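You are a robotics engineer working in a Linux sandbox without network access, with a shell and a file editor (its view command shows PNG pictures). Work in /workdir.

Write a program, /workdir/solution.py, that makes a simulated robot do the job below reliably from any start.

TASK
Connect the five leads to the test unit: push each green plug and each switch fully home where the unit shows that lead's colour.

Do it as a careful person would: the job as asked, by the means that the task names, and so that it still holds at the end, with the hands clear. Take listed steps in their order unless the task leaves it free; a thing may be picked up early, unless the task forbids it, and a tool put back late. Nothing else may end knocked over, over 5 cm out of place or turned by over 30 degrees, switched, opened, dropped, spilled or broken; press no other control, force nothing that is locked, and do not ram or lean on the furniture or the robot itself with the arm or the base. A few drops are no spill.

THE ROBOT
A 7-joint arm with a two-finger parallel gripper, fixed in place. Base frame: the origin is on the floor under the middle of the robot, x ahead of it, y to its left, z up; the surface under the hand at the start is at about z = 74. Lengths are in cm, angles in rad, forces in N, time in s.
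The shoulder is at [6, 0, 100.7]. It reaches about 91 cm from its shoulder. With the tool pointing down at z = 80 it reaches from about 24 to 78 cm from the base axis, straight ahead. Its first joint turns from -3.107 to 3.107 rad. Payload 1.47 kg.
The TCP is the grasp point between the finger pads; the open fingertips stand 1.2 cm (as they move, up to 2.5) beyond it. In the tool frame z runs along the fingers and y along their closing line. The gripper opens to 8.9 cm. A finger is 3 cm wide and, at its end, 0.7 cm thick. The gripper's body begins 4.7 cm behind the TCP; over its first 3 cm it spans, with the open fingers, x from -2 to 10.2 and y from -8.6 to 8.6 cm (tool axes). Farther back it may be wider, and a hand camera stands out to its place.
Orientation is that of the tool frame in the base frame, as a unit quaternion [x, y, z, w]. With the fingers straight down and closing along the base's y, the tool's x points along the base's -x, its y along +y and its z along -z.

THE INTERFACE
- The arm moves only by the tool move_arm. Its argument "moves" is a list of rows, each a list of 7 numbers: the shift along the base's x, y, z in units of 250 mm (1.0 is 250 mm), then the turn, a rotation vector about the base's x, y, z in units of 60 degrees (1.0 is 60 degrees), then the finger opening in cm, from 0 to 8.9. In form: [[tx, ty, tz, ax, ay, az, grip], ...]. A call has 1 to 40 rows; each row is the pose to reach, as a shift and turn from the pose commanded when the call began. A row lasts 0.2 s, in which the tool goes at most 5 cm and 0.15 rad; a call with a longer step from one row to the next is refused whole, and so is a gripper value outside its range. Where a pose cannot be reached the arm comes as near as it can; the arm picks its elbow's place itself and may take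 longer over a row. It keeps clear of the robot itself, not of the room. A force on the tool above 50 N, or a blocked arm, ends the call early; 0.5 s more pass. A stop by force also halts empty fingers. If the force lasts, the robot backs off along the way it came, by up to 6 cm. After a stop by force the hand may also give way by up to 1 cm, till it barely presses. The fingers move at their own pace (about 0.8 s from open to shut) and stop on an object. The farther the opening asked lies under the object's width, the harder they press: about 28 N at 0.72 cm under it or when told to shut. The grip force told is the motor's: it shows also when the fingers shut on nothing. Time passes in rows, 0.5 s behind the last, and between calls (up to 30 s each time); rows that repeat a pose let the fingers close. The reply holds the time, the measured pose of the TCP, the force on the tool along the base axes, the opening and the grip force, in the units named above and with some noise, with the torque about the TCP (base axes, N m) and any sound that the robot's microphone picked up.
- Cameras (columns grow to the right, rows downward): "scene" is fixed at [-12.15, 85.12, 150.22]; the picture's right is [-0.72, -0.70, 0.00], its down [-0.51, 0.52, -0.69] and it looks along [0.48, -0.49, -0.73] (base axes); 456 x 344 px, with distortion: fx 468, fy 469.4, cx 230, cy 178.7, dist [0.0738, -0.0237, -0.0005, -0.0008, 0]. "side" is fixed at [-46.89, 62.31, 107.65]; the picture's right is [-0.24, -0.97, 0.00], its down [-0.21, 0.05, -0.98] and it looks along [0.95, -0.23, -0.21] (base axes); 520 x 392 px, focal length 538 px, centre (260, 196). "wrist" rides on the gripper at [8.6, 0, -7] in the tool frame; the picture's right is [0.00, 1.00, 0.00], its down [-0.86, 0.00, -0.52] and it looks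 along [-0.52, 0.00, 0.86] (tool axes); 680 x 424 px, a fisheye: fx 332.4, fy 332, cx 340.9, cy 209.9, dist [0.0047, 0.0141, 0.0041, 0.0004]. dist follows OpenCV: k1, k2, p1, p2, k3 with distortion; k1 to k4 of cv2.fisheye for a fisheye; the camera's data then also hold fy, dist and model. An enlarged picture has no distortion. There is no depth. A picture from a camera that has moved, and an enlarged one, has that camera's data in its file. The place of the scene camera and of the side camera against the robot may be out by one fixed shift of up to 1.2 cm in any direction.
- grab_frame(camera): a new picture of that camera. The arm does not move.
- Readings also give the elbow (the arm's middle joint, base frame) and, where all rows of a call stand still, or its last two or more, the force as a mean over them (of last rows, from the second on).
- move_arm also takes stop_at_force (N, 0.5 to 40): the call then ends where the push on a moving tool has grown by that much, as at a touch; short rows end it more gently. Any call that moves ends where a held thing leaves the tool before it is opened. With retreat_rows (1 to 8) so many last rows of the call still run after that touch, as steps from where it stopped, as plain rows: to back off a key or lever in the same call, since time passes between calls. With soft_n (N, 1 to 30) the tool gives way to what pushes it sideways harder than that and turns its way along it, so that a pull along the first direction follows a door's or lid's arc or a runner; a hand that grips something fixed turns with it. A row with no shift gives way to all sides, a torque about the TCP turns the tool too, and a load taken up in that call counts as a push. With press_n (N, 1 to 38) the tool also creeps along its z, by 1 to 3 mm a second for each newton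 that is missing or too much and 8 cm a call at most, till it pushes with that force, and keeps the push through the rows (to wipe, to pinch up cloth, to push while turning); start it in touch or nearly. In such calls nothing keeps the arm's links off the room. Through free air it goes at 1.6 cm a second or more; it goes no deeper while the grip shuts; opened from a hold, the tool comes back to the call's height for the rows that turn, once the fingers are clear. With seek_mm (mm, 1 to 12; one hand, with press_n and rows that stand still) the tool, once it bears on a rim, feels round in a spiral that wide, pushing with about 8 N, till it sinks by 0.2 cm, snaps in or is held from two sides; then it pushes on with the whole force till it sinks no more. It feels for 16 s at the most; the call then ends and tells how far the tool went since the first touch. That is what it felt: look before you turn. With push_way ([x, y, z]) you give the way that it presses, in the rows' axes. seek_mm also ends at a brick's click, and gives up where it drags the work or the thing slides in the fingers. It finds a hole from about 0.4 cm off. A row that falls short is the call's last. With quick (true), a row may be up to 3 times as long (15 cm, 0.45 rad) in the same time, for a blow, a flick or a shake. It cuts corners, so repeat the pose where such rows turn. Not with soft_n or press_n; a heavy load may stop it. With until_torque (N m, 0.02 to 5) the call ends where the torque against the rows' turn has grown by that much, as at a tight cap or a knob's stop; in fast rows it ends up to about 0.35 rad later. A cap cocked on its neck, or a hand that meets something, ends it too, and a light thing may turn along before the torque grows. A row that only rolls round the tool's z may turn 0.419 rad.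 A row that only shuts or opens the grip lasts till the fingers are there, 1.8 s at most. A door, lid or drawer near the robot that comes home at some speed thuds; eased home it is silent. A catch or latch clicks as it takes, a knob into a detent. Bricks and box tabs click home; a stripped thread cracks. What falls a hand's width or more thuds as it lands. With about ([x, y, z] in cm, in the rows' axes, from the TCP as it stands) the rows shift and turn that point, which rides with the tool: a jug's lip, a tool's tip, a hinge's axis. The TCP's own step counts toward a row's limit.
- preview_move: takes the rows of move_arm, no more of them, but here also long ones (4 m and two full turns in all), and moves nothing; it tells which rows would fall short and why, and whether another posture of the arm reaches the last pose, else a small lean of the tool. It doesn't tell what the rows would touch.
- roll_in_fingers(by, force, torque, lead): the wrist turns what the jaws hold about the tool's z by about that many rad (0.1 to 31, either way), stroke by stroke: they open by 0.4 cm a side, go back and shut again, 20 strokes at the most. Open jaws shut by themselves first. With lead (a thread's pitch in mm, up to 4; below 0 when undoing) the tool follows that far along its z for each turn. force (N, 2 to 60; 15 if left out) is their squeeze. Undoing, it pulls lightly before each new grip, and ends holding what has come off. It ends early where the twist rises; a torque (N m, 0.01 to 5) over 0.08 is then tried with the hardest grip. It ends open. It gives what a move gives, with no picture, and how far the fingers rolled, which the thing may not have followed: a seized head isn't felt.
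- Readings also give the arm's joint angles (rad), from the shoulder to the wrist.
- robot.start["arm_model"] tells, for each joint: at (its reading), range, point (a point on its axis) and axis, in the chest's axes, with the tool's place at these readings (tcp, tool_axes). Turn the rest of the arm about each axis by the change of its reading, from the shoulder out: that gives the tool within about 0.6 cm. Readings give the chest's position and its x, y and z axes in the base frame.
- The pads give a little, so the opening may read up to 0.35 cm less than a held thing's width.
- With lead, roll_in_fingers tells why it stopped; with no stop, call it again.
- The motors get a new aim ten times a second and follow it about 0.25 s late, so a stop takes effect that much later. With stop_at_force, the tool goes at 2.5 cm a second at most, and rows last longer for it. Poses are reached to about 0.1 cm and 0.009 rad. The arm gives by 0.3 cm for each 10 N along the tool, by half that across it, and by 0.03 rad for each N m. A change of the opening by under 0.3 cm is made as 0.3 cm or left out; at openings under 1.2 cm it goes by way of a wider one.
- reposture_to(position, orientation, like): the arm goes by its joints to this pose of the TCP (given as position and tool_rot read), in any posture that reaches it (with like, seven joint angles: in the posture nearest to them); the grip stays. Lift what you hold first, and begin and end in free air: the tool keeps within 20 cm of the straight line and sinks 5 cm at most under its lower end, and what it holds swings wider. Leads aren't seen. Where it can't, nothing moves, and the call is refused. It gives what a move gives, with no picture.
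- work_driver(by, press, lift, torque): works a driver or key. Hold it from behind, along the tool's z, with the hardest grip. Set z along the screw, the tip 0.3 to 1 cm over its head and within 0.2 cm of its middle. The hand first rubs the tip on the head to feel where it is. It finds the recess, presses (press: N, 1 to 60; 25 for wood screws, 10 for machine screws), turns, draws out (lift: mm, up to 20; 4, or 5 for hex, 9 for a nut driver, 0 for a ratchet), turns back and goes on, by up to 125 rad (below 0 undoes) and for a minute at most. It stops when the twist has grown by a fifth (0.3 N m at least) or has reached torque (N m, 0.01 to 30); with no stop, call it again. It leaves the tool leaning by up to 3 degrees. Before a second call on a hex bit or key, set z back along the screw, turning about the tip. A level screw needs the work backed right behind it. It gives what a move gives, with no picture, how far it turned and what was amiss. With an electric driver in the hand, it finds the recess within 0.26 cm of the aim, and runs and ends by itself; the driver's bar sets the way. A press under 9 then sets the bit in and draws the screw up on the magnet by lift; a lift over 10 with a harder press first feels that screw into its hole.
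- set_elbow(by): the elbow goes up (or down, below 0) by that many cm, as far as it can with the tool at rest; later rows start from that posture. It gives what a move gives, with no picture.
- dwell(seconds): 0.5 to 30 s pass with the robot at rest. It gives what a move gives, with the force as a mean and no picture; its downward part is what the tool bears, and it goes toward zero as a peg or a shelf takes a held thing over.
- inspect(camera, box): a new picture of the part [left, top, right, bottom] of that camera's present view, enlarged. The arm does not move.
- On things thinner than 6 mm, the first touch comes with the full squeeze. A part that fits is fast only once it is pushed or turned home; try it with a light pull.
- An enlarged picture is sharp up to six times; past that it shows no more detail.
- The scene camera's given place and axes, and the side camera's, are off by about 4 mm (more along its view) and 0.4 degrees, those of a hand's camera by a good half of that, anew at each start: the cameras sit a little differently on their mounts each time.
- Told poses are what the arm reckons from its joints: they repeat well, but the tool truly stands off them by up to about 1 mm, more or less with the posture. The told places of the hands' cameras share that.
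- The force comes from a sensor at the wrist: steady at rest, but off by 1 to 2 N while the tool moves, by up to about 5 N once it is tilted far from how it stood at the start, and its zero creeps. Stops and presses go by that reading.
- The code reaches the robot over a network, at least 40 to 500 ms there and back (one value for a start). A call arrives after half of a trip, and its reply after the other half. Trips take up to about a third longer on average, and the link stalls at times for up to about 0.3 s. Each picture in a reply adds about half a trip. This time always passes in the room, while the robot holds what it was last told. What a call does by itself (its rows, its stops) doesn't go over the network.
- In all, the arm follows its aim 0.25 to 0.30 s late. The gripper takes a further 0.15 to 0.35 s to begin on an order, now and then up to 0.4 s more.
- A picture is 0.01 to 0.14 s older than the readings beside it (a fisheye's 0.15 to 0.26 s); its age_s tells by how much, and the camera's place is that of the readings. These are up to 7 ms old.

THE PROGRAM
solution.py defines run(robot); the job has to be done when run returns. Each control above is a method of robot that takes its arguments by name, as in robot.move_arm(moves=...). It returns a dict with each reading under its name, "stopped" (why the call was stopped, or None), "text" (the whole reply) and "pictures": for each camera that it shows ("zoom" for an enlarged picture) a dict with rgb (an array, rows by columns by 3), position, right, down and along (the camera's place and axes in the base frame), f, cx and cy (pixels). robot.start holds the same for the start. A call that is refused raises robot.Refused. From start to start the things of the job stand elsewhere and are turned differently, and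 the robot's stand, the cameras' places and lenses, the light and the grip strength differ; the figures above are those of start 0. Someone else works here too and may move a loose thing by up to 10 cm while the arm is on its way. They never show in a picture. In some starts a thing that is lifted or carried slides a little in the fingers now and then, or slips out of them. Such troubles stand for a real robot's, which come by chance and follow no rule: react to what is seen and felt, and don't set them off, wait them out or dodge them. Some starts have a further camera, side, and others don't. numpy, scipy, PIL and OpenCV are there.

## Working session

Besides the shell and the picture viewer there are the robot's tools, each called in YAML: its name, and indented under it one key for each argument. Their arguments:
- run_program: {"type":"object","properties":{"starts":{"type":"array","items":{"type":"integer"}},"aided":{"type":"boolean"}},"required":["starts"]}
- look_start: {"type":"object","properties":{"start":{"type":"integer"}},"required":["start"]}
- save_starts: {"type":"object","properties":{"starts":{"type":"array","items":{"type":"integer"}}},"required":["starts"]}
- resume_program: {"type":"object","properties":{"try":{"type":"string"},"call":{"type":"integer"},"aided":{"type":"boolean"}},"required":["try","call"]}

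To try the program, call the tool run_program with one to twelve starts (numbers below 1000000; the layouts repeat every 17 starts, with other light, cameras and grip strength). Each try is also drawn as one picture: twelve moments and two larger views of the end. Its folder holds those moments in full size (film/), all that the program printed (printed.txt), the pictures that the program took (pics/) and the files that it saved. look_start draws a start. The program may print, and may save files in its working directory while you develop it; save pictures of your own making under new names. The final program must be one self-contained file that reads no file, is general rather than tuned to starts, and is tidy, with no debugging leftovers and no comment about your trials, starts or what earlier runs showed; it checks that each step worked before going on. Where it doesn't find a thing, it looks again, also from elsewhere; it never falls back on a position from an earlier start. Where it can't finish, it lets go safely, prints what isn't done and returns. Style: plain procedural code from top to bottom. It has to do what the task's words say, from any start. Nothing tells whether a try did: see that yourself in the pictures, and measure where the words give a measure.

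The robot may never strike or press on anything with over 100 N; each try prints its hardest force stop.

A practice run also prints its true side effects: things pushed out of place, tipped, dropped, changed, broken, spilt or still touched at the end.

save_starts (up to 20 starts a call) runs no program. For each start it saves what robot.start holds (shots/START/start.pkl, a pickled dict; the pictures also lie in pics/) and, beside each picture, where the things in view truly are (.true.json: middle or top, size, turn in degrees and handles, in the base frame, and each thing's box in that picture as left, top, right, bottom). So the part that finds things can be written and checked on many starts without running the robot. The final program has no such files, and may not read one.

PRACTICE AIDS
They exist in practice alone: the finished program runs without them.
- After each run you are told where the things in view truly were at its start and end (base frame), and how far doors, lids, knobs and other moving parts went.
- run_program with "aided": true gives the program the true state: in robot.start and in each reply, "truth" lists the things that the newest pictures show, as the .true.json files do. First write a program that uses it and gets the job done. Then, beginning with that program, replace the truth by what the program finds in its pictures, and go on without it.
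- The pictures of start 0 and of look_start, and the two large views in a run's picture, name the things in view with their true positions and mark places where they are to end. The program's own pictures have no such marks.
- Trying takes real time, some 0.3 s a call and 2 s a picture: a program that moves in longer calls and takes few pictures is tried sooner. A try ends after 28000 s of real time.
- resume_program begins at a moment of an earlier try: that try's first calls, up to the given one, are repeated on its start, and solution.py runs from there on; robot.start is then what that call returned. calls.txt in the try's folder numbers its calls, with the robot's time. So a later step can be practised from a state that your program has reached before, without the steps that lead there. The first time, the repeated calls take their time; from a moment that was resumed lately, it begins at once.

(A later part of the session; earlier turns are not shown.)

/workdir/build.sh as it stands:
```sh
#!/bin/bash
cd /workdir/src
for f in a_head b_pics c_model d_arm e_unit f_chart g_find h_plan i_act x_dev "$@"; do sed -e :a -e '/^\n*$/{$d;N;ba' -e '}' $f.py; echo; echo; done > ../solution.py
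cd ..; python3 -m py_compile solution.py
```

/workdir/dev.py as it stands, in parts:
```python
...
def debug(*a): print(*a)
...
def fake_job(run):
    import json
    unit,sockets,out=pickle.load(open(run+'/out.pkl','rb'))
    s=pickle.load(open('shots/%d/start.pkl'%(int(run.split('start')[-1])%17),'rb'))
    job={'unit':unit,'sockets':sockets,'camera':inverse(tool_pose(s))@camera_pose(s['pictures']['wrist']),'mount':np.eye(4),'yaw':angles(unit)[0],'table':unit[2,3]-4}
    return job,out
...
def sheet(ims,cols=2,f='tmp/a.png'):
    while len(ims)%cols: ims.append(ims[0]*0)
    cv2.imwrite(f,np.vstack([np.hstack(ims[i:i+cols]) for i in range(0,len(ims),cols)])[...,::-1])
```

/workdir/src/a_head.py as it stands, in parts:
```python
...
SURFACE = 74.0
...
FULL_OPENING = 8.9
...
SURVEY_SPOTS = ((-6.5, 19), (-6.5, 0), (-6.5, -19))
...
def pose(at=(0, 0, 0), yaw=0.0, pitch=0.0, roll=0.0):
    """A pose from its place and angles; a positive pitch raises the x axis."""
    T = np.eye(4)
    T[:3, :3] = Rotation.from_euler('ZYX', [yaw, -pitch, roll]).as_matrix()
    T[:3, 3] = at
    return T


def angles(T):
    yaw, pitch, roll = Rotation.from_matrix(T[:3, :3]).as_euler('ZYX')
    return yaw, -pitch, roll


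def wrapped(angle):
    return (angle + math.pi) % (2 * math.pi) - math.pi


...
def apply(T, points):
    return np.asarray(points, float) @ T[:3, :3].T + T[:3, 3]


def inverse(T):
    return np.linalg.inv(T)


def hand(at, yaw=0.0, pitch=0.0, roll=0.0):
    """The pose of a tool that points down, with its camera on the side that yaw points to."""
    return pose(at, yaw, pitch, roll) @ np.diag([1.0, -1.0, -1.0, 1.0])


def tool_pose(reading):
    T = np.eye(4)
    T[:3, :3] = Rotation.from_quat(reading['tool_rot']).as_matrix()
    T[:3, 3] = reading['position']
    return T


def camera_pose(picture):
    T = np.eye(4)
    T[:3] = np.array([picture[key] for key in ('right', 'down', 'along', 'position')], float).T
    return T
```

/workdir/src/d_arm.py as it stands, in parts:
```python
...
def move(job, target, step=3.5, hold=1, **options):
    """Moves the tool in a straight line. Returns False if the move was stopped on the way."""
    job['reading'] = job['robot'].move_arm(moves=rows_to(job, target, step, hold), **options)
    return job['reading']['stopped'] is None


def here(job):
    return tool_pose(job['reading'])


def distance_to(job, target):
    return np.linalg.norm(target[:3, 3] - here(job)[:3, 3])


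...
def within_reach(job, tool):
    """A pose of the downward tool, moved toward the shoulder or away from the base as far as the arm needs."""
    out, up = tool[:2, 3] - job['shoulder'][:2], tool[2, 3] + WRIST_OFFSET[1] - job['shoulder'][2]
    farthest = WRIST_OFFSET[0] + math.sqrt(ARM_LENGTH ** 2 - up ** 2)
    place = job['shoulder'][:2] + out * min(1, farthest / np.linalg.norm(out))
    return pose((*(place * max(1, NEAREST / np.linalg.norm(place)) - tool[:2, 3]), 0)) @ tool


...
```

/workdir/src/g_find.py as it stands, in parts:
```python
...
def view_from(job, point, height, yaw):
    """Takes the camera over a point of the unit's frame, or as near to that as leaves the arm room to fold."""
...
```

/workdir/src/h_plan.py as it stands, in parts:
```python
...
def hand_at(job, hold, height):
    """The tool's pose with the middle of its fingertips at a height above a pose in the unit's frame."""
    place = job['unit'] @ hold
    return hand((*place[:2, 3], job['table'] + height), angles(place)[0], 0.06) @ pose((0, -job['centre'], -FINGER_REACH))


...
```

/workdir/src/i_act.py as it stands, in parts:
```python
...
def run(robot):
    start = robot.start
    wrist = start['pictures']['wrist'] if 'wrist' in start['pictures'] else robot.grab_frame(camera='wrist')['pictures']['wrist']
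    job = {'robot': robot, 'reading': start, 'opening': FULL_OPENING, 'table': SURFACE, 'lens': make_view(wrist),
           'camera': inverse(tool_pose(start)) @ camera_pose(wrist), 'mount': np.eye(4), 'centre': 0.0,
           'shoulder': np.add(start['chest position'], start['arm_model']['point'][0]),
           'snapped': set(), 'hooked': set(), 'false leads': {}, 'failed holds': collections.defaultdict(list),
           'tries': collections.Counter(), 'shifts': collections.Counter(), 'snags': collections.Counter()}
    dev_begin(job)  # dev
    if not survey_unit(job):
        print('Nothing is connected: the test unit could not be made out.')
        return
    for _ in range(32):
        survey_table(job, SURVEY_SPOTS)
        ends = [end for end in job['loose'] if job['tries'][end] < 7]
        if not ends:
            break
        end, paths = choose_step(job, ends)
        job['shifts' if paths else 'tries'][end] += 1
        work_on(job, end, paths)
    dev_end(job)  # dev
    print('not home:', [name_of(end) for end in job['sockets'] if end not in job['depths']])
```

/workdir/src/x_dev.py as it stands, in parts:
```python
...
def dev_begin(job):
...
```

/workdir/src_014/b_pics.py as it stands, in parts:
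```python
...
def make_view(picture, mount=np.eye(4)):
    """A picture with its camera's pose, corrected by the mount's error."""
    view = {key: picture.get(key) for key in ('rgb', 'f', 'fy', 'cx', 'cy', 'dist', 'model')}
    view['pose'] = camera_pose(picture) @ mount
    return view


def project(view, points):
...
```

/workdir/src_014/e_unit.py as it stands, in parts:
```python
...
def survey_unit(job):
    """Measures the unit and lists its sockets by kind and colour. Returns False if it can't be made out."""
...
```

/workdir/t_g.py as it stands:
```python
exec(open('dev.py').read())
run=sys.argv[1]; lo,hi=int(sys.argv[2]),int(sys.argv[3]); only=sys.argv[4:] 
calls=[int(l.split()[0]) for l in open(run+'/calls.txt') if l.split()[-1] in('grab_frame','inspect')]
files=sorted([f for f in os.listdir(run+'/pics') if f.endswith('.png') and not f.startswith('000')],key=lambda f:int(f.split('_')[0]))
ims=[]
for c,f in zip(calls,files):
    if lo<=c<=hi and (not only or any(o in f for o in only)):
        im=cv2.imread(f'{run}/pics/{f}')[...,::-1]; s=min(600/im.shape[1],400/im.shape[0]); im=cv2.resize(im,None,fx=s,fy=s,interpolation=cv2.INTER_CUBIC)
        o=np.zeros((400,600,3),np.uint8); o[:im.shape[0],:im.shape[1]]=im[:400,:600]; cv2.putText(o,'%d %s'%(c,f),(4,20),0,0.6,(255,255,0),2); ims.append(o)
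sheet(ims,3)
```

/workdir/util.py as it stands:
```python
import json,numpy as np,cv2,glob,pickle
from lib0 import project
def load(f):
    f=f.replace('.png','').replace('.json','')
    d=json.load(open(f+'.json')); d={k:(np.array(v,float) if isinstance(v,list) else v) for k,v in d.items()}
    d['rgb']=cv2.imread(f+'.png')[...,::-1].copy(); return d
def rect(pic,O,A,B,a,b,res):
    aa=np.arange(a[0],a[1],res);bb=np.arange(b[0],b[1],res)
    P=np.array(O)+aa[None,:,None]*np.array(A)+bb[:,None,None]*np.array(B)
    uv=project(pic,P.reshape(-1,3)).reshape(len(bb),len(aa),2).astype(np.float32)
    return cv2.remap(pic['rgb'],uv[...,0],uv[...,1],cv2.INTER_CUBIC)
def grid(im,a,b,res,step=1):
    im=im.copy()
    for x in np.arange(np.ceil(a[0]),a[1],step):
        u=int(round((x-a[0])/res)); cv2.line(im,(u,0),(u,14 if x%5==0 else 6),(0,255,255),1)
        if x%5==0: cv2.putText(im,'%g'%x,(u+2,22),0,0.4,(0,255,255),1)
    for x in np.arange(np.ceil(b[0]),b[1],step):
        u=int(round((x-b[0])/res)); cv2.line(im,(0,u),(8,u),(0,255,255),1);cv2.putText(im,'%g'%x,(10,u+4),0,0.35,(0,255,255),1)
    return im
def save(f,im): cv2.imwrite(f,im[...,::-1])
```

View /workdir/tmp/a.png

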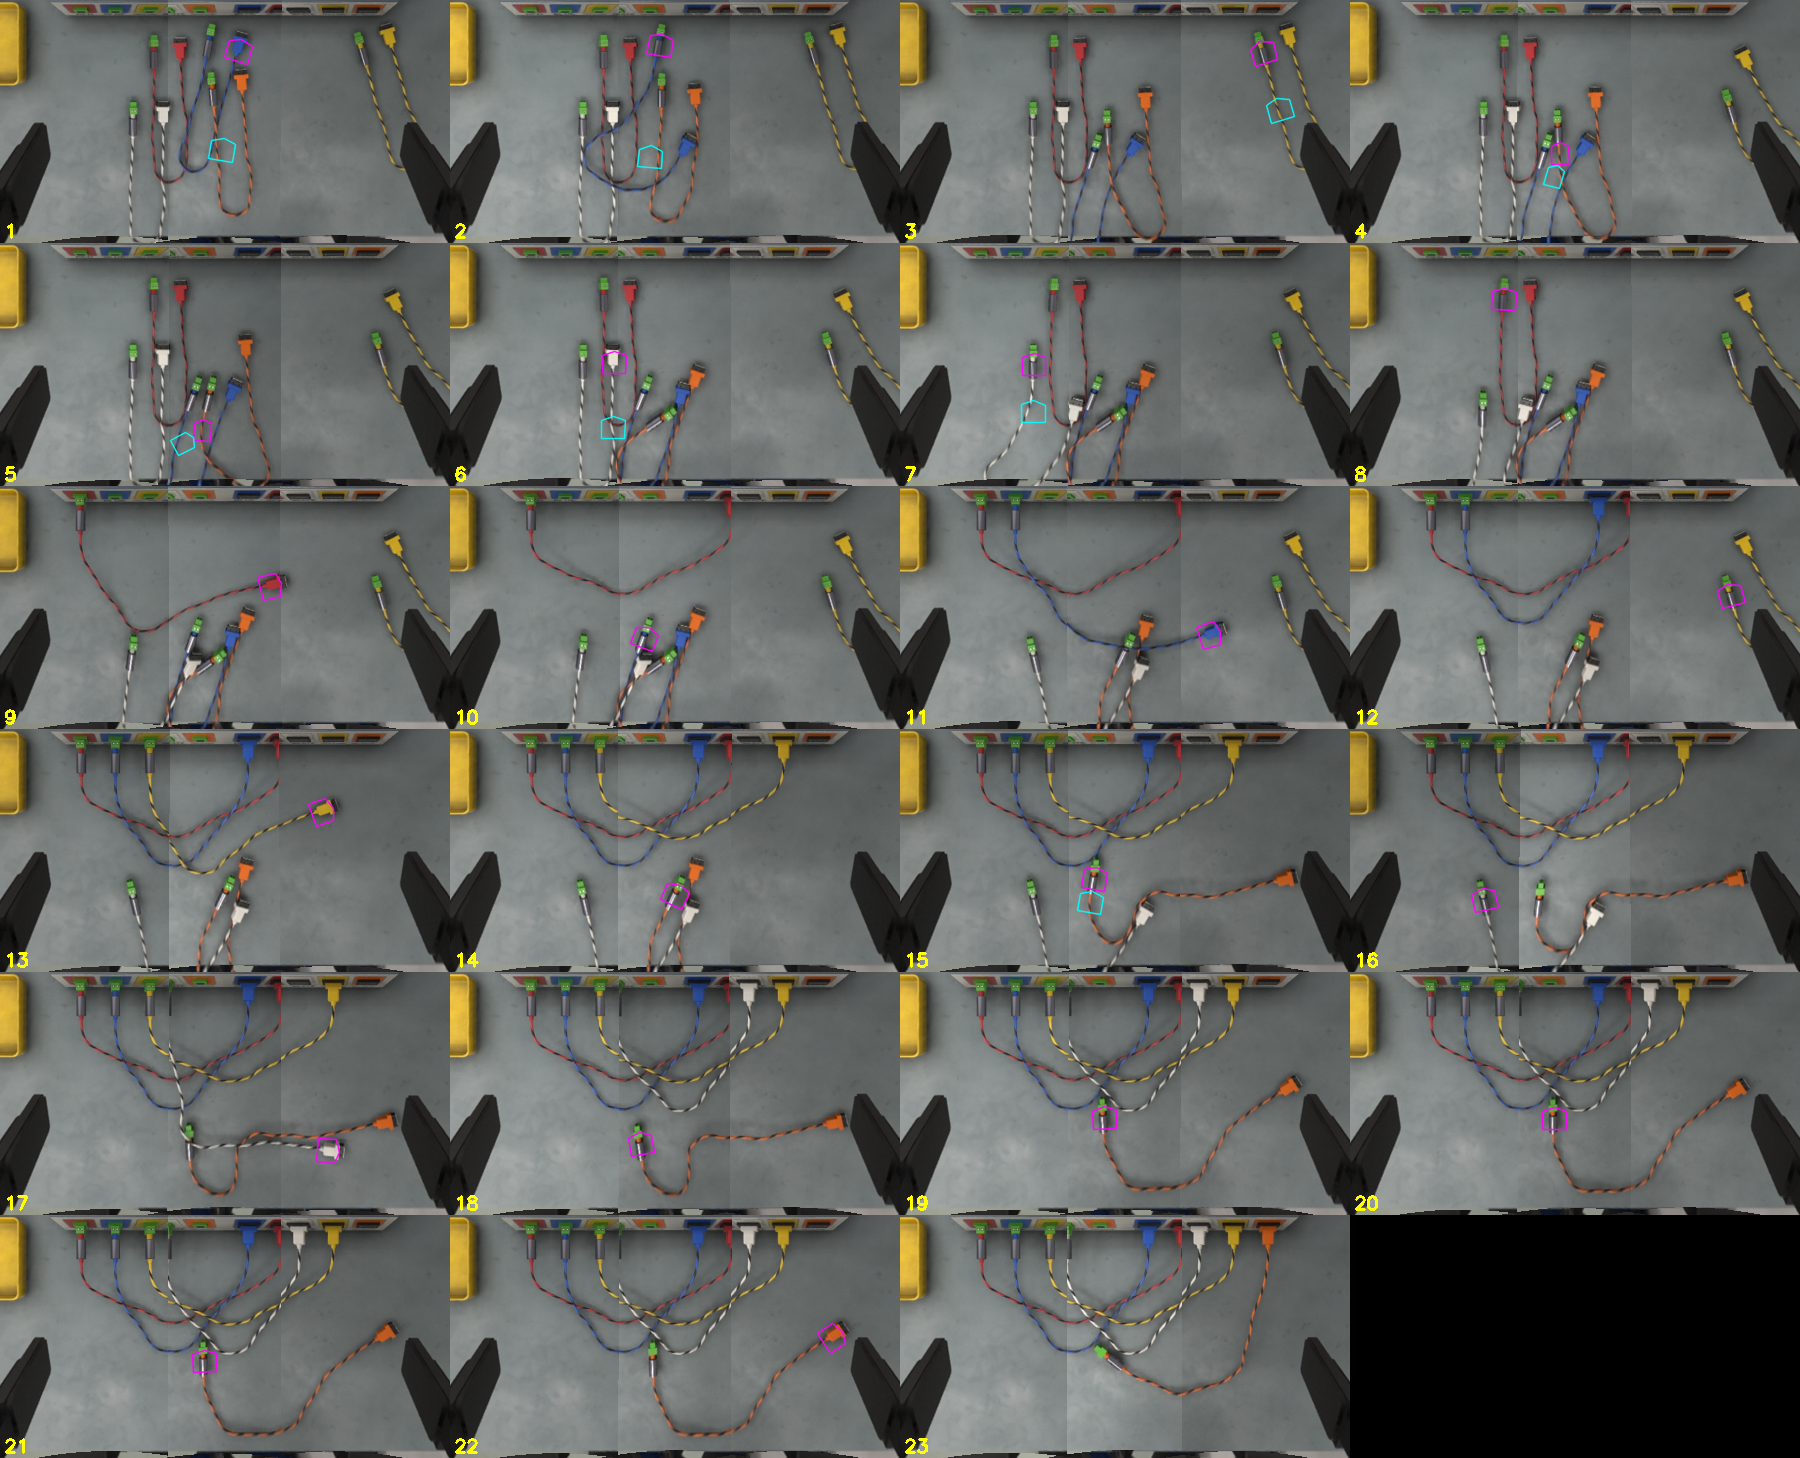

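```bash
cd /workdir && awk '/^#14/,/^#16/' runs/016_start44/log.txt | cut -c1-420; python3 t_g.py runs/016_start44 438 608 zoom scene; grep reposture runs/016*/log.txt
```

```text
#14 call 435 t 800 in: Rp 0.81 Bp 0.82 Yp 0.81 Bs 0.85 Rs 0.82 Ys 0.82 | lost: []
    seat rp 0.36 2 | bp 0.32 2 | yp 0.57 2 | wp 0.05 0 | op 0.04 0 | bs 0.51 2 | rs 0.56 2 | ws 0.24 0 | ys 0.58 2 | os 0.19 0
    loose Ws(-29 -2 -30° 0.64) Op(-26 0 -30° 0.52) Os(-22 -3 -15° 0.71) Wp(-26 15 15° 0.42)
    order ow 2.0 hooked wo ob
   Op score 0.97 share 1.0 [-25.26   0.13  -3.26] [-25.44  -0.14  -0.48]
    CONNECT Op call 438 behind 3.6 clutter 0.0
    down 816.2 [-25.34   0.3   -1.13] F [-0.1, -0.2, 0.6] w 2.55 
    grip 818.3 [-25.37   0.3   -1.12] F [-0.2, -0.3, -0.2] w 1.43 
    LIFT (-22 -26 115°) (-24 -15 88°) (-20 -4 61°) (-16 0 48°) (-12 4 34°)
    held 1.0 [ 0.01  0.01 -0.11] [ 0.33 -0.28  4.16]
    push (-4.32|0 0 0) (-4.14|0 -0 0) (-3.98|-0 -0 0) (-3.92|0 -0 0) (-3.91|0 -0 0) (-3.71|0 -0 0) (-3.73|0 -0 0) (-3.61|0 -0 0) (-3.48|0 0 0) (-3.50|0 -0 0) (-3.38|-0 -0 0) (-3.38|-0 -0 0) (-3.31|-0 -0 0) (-3.31|0 0 0) (-3.18|-0 -0 0) (-3.06|0 0 0) (-3.06|0 0 0) (-2.90|0 -0 0) (-2.75|0 -0 0) (-2.75|0 -0 0) (-2.63|-0 -0 0) (-2.63|0 0 0) (-2.48|0 -0 0) (-2.48|0 -0 0)
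    held 1.0 [-0.02 -0.03  0.  ] [-0.12  0.37  0.21]
    push (-2.42|0 0 0) (-2.15|-0 0 -0) (-2.05|-0 0 -0) (-1.87|-0 0 -0) (-1.76|-0 0 -0) (-1.77|-0 0 -0) (-1.73|-0 -0 -0) (-1.73|-0 -0 -0) (-1.73|-0 -0 -0) (-1.62|-0 -0 -0) (-1.51|-0 0 -0) (-1.50|-0 -0 -0) (-1.36|-0 -0 -0) (-1.36|-0 -0 -0) (-1.21|-0 -0 0) (-1.22|-0 -0 0) (-1.06|-0 -0 -0) (-1.05|-0 -0 -0) (-0.95|-0 -0 -0) (-0.83|-0 -0 -0) (-0.83|-0 -0 0) (-0.71|-0 -0 -0) (-0.72|-0 -0 -0) (-0.65|-0 -0 -0)
    held 1.0 [ 0.03  0.04 -0.02] [0.04 0.01 0.26]
    push (-0.64|0 0 0) (-0.47|0 0 -0) (-0.30|-0 0 -0) (-0.19|0 -0 -0) (-0.18|0 -0 -0) (-0.08|-0 0 -0) (0.01|-0 0 0) (0.00|-0 0 -0) (0.13|0 0 -0) (0.13|0 0 0) (0.16|0 0 0) (0.17|0 -0 -0) (0.29|-0 -0 -0) (0.37|-0 0 -0) (0.46|0 0 -0) (0.47|0 0 -0) (0.48|-0 -0 -0) (0.49|-0 -0 -0) (0.54|0 -0 0) (0.54|0 -0 0) (0.70|-0 0 -0) (0.70|-0 0 0) (0.88|-0 -0 0) (0.87|-0 -0 0)
    held 1.0 [ 0.01 -0.02  0.03] [-0.13  0.06  0.23]
    push (0.86|0 0 0) (1.05|-1 -0 -0) (1.05|-5 1 1) (1.04|-6 1 -0) (1.04|-12 1 1) (1.04|-12 1 1) (1.03|-14 -0 2) (1.03|-13 -0 1) (1.04|-16 -1 1) (1.04|-16 -1 1) (1.07|-18 -0 1) (1.07|-22 -1 1) (1.07|-21 -1 1) (1.07|-23 -2 1) (1.08|-22 -2 1) (1.06|-25 -2 2) (1.08|-26 -1 1) (1.07|-28 -1 1) (1.07|-29 1 1) (1.07|-31 1 1) (1.07|-31 1 1) (1.38|-28 2 2)
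  reposture 5.42 [3.061, -1.002, -1.585, 1.984, -1.258, 1.23, 1.108]
#15 call 605 t 1038 in: Rp 0.81 Bp 0.82 Yp 0.80 Bs 0.69 Rs 0.83 Ys 0.83 | lost: []
    seat rp 0.42 2 | bp 0.33 2 | yp 0.55 2 | wp 0.06 0 | op 0.04 0 | bs 0.47 2 | rs 0.57 2 | ws 0.24 0 | ys 0.61 2 | os 0.17 0
    loose Wp(-26 15 15° 0.33) Ws(-29 -3 -30° 0.56) Op(-22 5 -8° 0.46) Os(-22 -26 -75° 0.43)
    order wo 2.04 Op 2 hooked wo
   Op score 0.98 share 0.52 [-22.51   5.19  -3.28] [-9.75  0.54 -1.67]
    DRAW Op call 608 behind 3.6 clutter 0.0 to [-26.45   5.87] -9.75
    down 1054.2 [-22.67   5.32  -1.03] F [-0.3, -0.1, 0.7] w 2.55 
    grip 1056.5 [-22.66   5.33  -1.02] F [-0.2, -0.3, 0.5] w 1.41 
#16 call 626 t 1072 in: Rp 0.81 Bp 0.81 Yp 0.79 Bs 0.87 Rs 0.83 Ys 0.82 | lost: []
runs/016_start35/log.txt:  reposture 0.15 [1.403, -0.227, -1.941, 2.416, -0.129, 0.393, -0.456]
runs/016_start38/log.txt:  reposture 0.08 [-0.216, 1.583, 1.916, 2.182, -1.67, 1.74, 1.134]
runs/016_start41/log.txt:  reposture 0.05 [2.45, 0.244, -2.021, 2.435, 0.178, 0.541, 0.309]
runs/016_start43/log.txt:  reposture 0.06 [2.519, -0.017, -1.96, 2.314, 0.091, 0.534, -0.3]
runs/016_start44/log.txt:  reposture 5.42 [3.061, -1.002, -1.585, 1.984, -1.258, 1.23, 1.108]
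runs/016_start45/log.txt:  reposture 0.05 [2.26, 0.435, -1.827, 2.426, 0.52, 0.607, 0.075]
runs/016_start47/log.txt:  reposture 0.02 [2.587, 0.543, -2.196, 2.628, 0.576, 0.628, -0.058]
```

View /workdir/tmp/a.png

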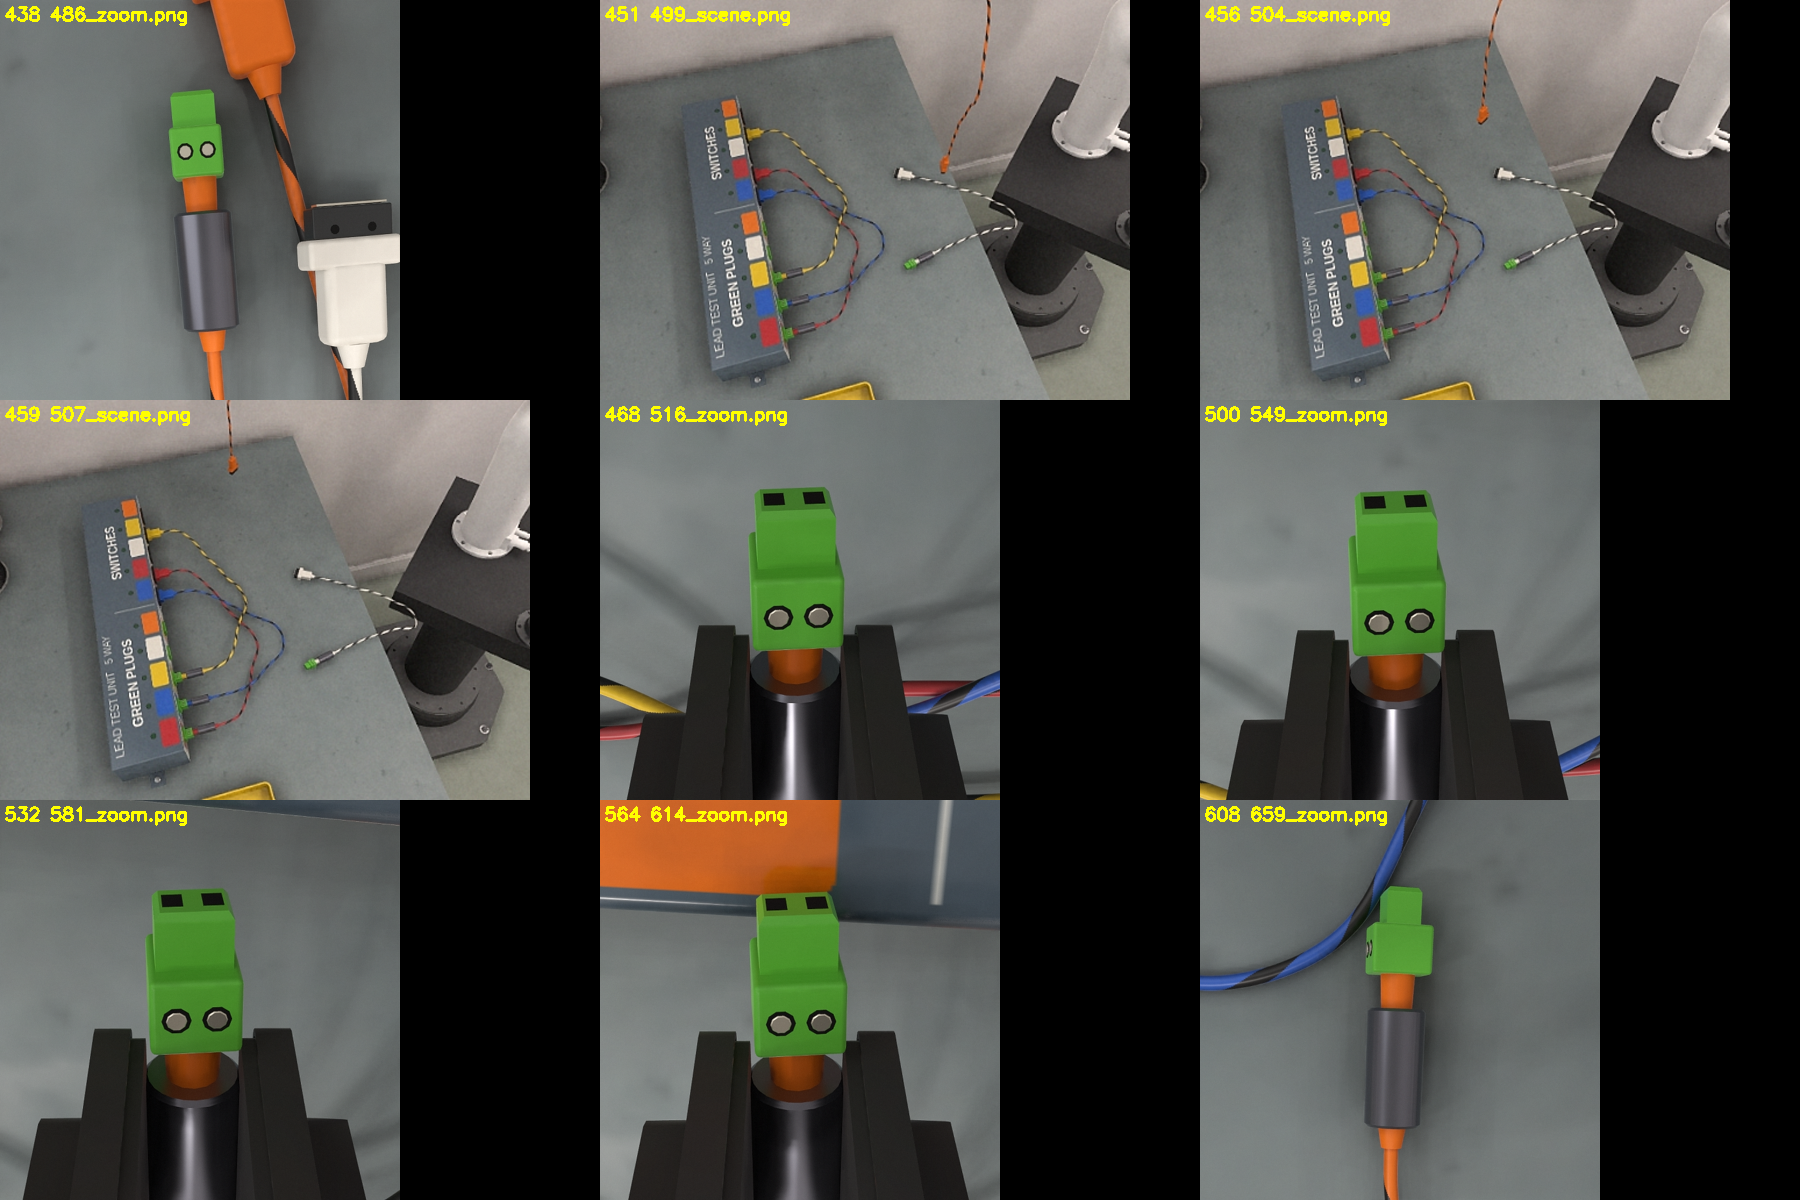

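```bash
cd /workdir && cat > t_w.py <<'E'
exec(open('dev.py').read())
ims=[]
for run in sorted(glob.glob('runs/016_start*')):
    job,out=pickle.load(open(run+'/out.pkl','rb'))
    v=make_view(load(run+'/pics/000_scene'))
    im=cv2.resize(v['rgb'],None,fx=1.3,fy=1.3,interpolation=cv2.INTER_CUBIC)
    U=job['unit']
    for y,c in ((-40,(255,0,0)),(-45,(0,255,0)),(-50,(0,0,255))):
        for z in (-78,-4):
            P=apply(U,[(x,y,z) for x in np.linspace(-90,20,30)])
            cv2.polylines(im,[np.round(project(v,P)*1.3).astype(np.int32)],False,c,1,cv2.LINE_AA)
    b=apply(inverse(U),(0,0,0))
    cv2.putText(im,'%s base %.0f %.0f yaw %.0f'%(run[-2:],b[0],b[1],math.degrees(angles(U)[0])),(4,20),0,0.6,(255,255,0),2)
    o=np.zeros((450,600,3),np.uint8); o[:im.shape[0],:im.shape[1]]=im[:450,:600]; ims.append(o)
sheet(ims,3)
s=pickle.load(open('shots/0/start.pkl','rb')); print(s['arm_model'])
E
python3 t_w.py
```

```text
{'at': [1.18752, -0.25656, -0.01763, 2.15199, -0.00017, 1.24913, -1.96262], 'range': [[-3.05433, 3.05433], [-2.02458, 2.05949], [-3.05433, 3.05433], [-0.05236, 3.15905], [-3.05433, 3.05433], [-1.65806, 3.10669], [-3.05433, 3.05433]], 'point': [[6.0, 0.0, 0.0], [6.0, 0.0, 0.0], [3.22, -6.89, 28.34], [5.2, -2.22, 29.67], [18.81, 29.96, 26.09], [18.81, 29.96, 26.09], [21.72, 36.94, 16.37]], 'axis': [[0.0, 0.0, 1.0], [-0.9274, 0.374, 0.0], [-0.0949, -0.2353, 0.9673], [-0.9209, 0.3898, 0.0045], [0.3681, 0.8733, -0.319], [-0.9209, 0.3897, 0.0043], [-0.0052, -0.0012, -1.0]], 'slides': [False, False, False, False, False, False, False], 'tcp': [21.64, 36.93, 1.39], 'tool_axes': [[-1.0, 0.0085, 0.0052], [0.0085, 1.0, -0.0013], [-0.0052, -0.0012, -1.0]]}
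```

View /workdir/tmp/a.png

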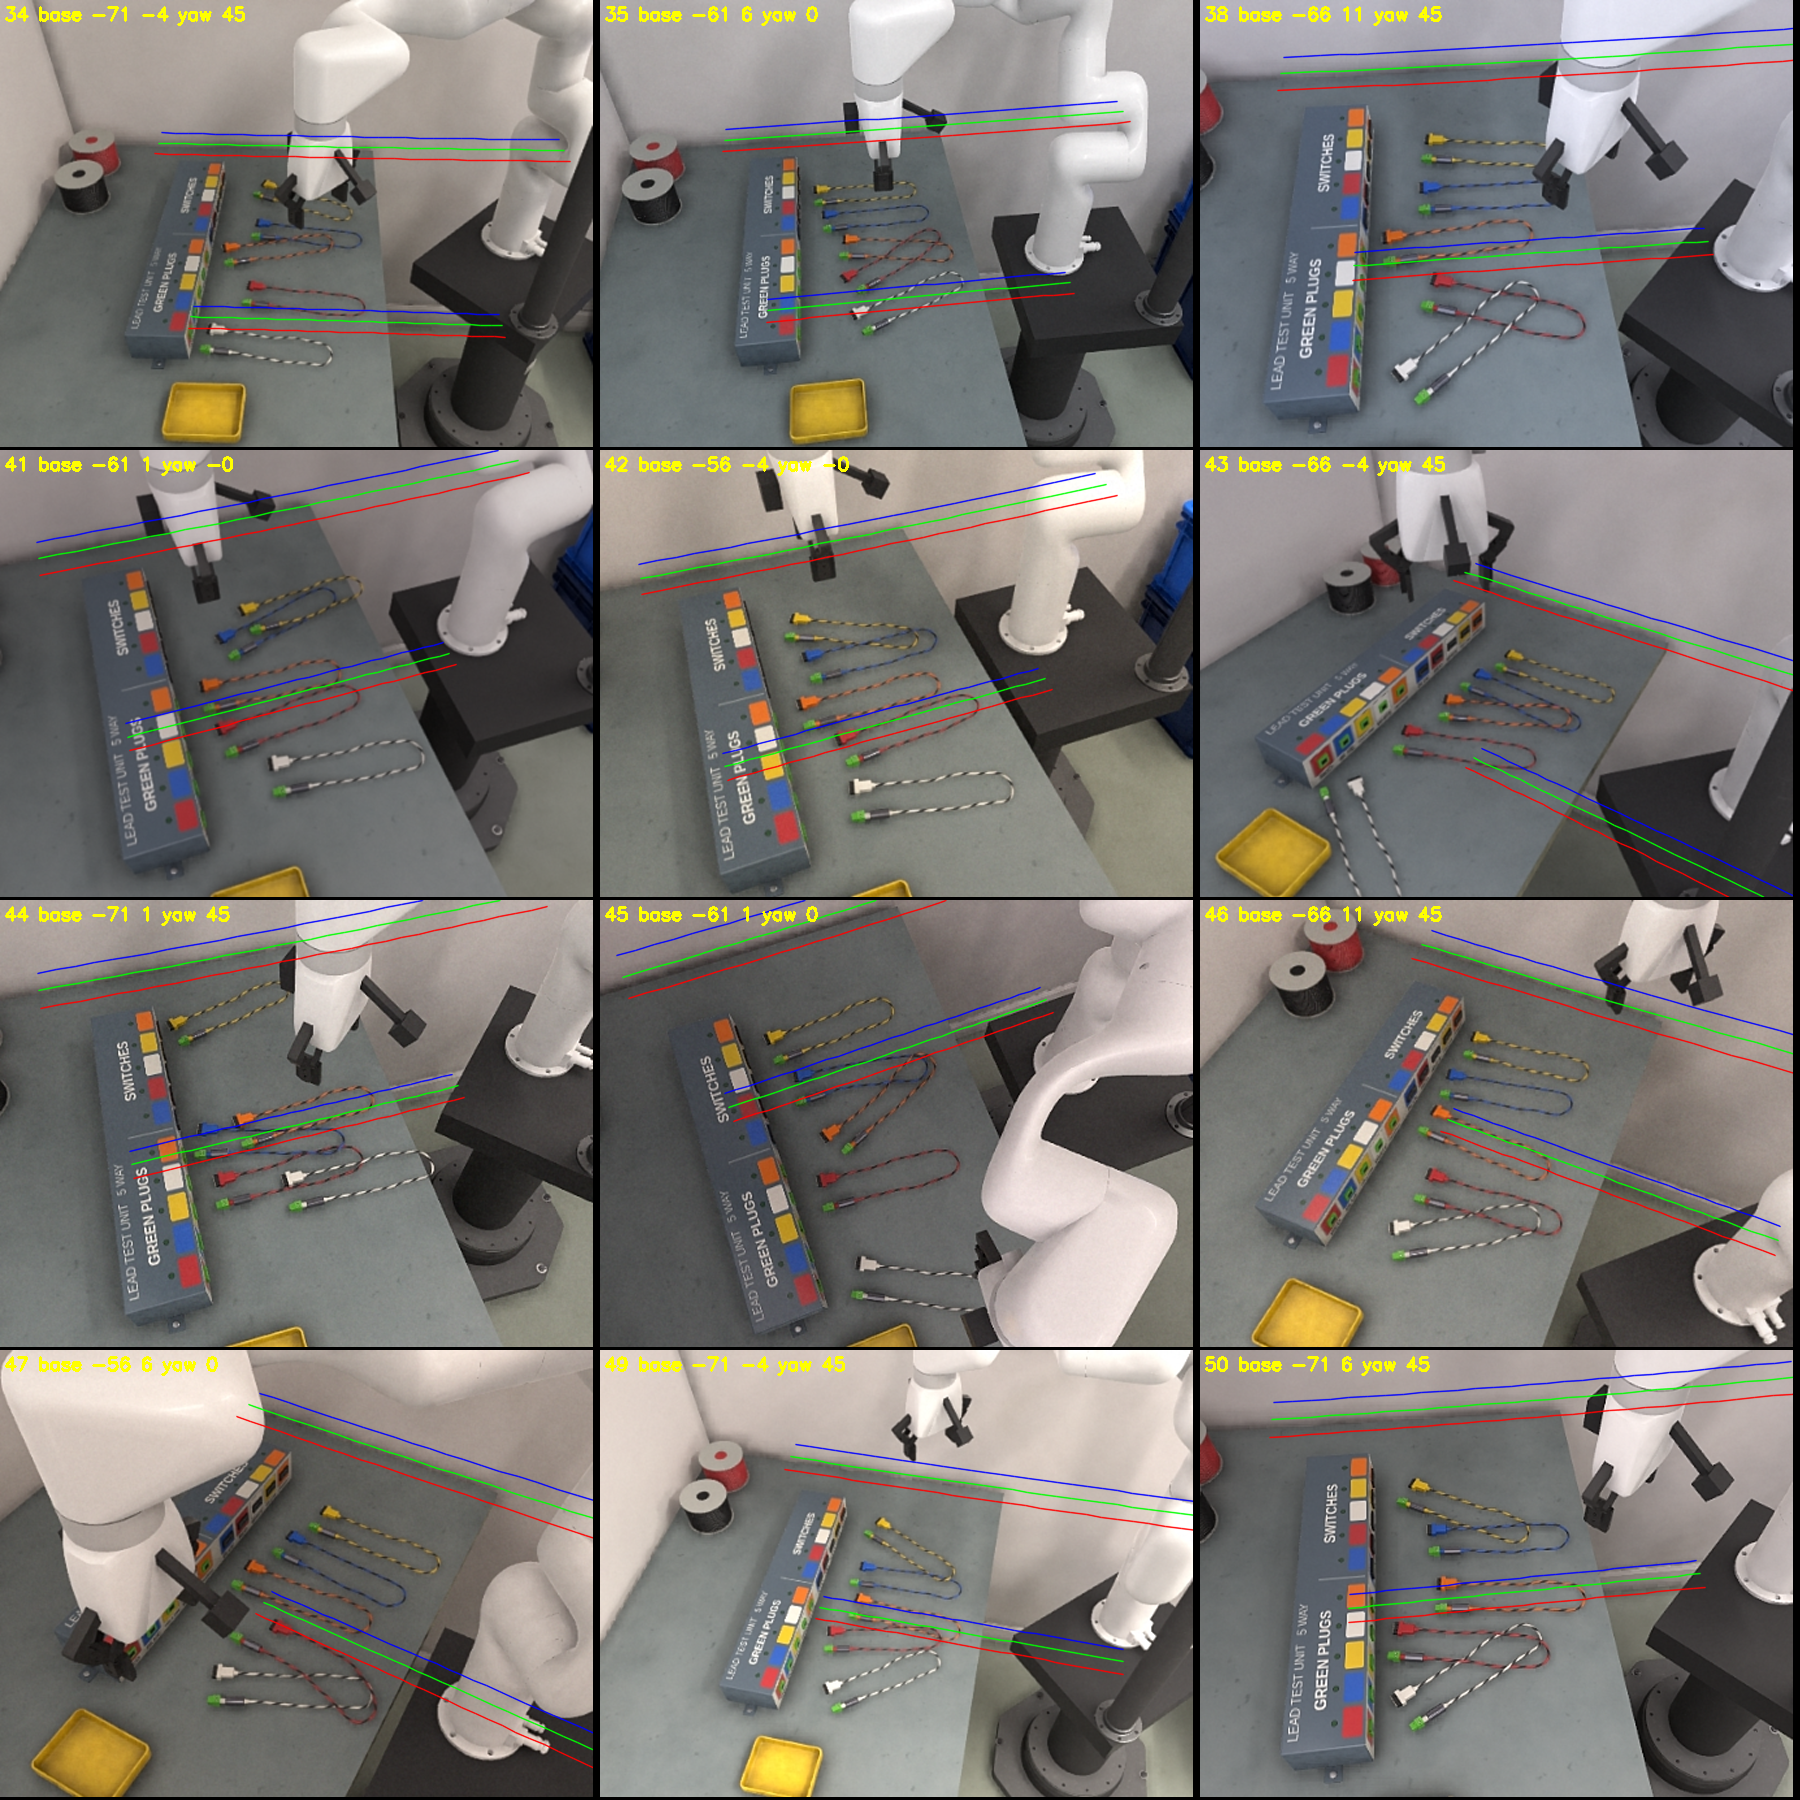

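```bash
cd /workdir && cp -r src src_016 && cat > src/x_post.py <<'E'
def run(robot):
    start = robot.start
    wrist = start['pictures']['wrist']
    job = {'robot': robot, 'reading': start, 'opening': FULL_OPENING, 'table': SURFACE, 'lens': make_view(wrist),
           'camera': inverse(tool_pose(start)) @ camera_pose(wrist), 'mount': np.eye(4), 'centre': 0.0,
           'shoulder': np.add(start['chest position'], start['arm_model']['point'][0])}
    dev_begin(job)
    def show(w):
        r = job['reading']
        debug(w, r['time_s'], apply(inverse(job['unit']), r['position']), 'J', np.array(r['joint angles']), 'E', apply(inverse(job['unit']), r['elbow']), r['stopped'] or '')
    survey_unit(job); show('unit')
    def fix(how):
        T = here(job)
        if how == 'elbow':
            job['reading'] = robot.set_elbow(by=15)
        else:
            az = math.atan2(T[1, 3], T[0, 3] - 6)
            job['reading'] = robot.reposture_to(position=T[:3, 3].tolist(), orientation=Rotation.from_matrix(T[:3, :3]).as_quat().tolist(),
                like=[az, 0.0, 0.0, 1.8, 0.0, 1.3, wrapped(az - angles(T @ hand((0, 0, 0)))[0])])
        show('  FIX ' + how); debug('     ', job['reading']['text'].split('\n')[0][:200], distance_to(job, T))
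    for how in ('elbow', 'repost'):
      for rep in range(2):
        for x, y in SURVEY_SPOTS:
            view_from(job, (x, y, -4), 26, 0); show('survey')
        job['opening'] = 2
        for x, y, yaw, h in ((-25, 0, -0.4, 12), (-31, -2, -0.4, 19), (-31, -2, -0.4, 46), (-31, -2, 2.0, 47), (-31, -2, 2.0, 54), (-22, -26, 2.0, 49), (-24, -15, 1.5, 40), (-20, -4, 1.0, 27), (-12, 4, .6, 12), (-6, 4, 0, 12), (-6, -23, 0, 12)):
            move(job, within_reach(job, hand_at(job, pose((x, y, 0), yaw), h))); show('way')
            if rep == 1 and abs(job['reading']['joint angles'][2]) > 0.4: fix(how)
        fix(how)
E
./build.sh x_post
```

```text
(no output)
```

run_program:
  starts: [44,42]

```text
start 44: the program ran to its end; ended at 155 s after 72 calls; force stops 0; side effects: none; picture: runs/017_start44/film.png
truly, at the start (base frame, cm): white test lead middle [21.0, 37.9, 74.3]; white lead plug middle [27.9, 48.3, 74.7], turned -46.0 degrees; white lead switch middle [32.2, 45.4, 74.5], turned -45.0 degrees; red test lead middle [31.3, 43.0, 74.3]; red lead plug middle [38.2, 53.7, 74.7], turned -44.0 degrees; red lead switch middle [41.8, 50.9, 74.5], turned -44.0 degrees; orange test lead middle [34.9, 31.3, 74.3]; orange lead plug middle [40.9, 42.3, 74.7], turned -40.0 degrees; orange lead switch middle [45.4, 39.9, 74.5], turned -41.0 degrees; blue test lead middle [36.9, 39.9, 74.4]; blue lead plug middle [46.1, 48.4, 74.7], turned -56.0 degrees; blue lead switch middle [49.5, 44.6, 74.5], turned -60.0 degrees; yellow test lead middle [59.9, 17.3, 74.3]; yellow lead plug middle [63.5, 29.2, 74.7], turned -29.0 degrees; yellow lead switch middle [68.4, 27.7, 74.5], turned -29.0 degrees
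truly, at the end (base frame, cm): white test lead middle [21.0, 37.9, 74.3]; white lead plug middle [27.9, 48.3, 74.7], turned -46.0 degrees; white lead switch middle [32.2, 45.4, 74.5], turned -45.0 degrees; red test lead middle [31.3, 43.0, 74.3]; red lead plug middle [38.2, 53.7, 74.7], turned -44.0 degrees; red lead switch middle [41.8, 50.9, 74.5], turned -44.0 degrees; orange test lead middle [34.9, 31.3, 74.3]; orange lead plug middle [40.9, 42.3, 74.7], turned -40.0 degrees; orange lead switch middle [45.4, 39.9, 74.5], turned -41.0 degrees; blue test lead middle [36.9, 39.9, 74.4]; blue lead plug middle [46.1, 48.4, 74.7], turned -56.0 degrees; blue lead switch middle [49.5, 44.6, 74.5], turned -60.0 degrees; yellow test lead middle [59.9, 17.3, 74.3]; yellow lead plug middle [63.5, 29.2, 74.7], turned -29.0 degrees; yellow lead switch middle [68.4, 27.7, 74.5], turned -29.0 degrees; black wire drum middle [88.0, 59.7, 78.0], turned 175.0 degrees

start 42: the program ran to its end; ended at 153 s after 70 calls; force stops 0; side effects: none; picture: runs/017_start42/film.png
truly, at the start (base frame, cm): white test lead middle [33.8, 26.6, 74.3]; white lead plug middle [46.3, 26.6, 74.7], turned -102.0 degrees; white lead switch middle [46.3, 21.5, 74.5], turned -102.0 degrees; red test lead middle [32.6, 12.8, 74.3]; red lead plug middle [44.4, 16.7, 74.7], turned -84.0 degrees; red lead switch middle [46.0, 11.8, 74.5], turned -84.0 degrees; orange test lead middle [37.0, 5.3, 74.3]; orange lead plug middle [49.2, 8.0, 74.7], turned -90.0 degrees; orange lead switch middle [50.3, 3.0, 74.5], turned -90.0 degrees; blue test lead middle [33.6, -4.6, 74.4]; blue lead plug middle [45.7, -1.6, 74.7], turned -91.0 degrees; blue lead switch middle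 [47.0, -7.3, 74.7], turned -91.0 degrees; yellow test lead middle [35.9, -9.6, 74.3]; yellow lead plug middle [48.0, -12.3, 74.7], turned -112.0 degrees; yellow lead switch middle [47.0, -17.4, 74.5], turned -115.0 degrees
truly, at the end (base frame, cm): white test lead middle [33.8, 26.6, 74.3]; white lead plug middle [46.3, 26.6, 74.7], turned -102.0 degrees; white lead switch middle [46.3, 21.5, 74.5], turned -102.0 degrees; red test lead middle [32.6, 12.8, 74.3]; red lead plug middle [44.4, 16.7, 74.7], turned -84.0 degrees; red lead switch middle [46.0, 11.8, 74.5], turned -84.0 degrees; orange test lead middle [37.0, 5.3, 74.3]; orange lead plug middle [49.2, 8.0, 74.7], turned -90.0 degrees; orange lead switch middle [50.3, 3.0, 74.5], turned -90.0 degrees; blue test lead middle [33.6, -4.6, 74.4]; blue lead plug middle [45.7, -1.6, 74.7], turned -91.0 degrees; blue lead switch middle [47.0, -7.3, 74.5], turned -91.0 degrees; yellow test lead middle [35.9, -9.6, 74.3]; yellow lead plug middle [48.0, -12.3, 74.7], turned -112.0 degrees; yellow lead switch middle [47.0, -17.4, 74.5], turned -115.0 degrees; black wire drum middle [89.5, -15.0, 78.0], turned 130.0 degrees
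```

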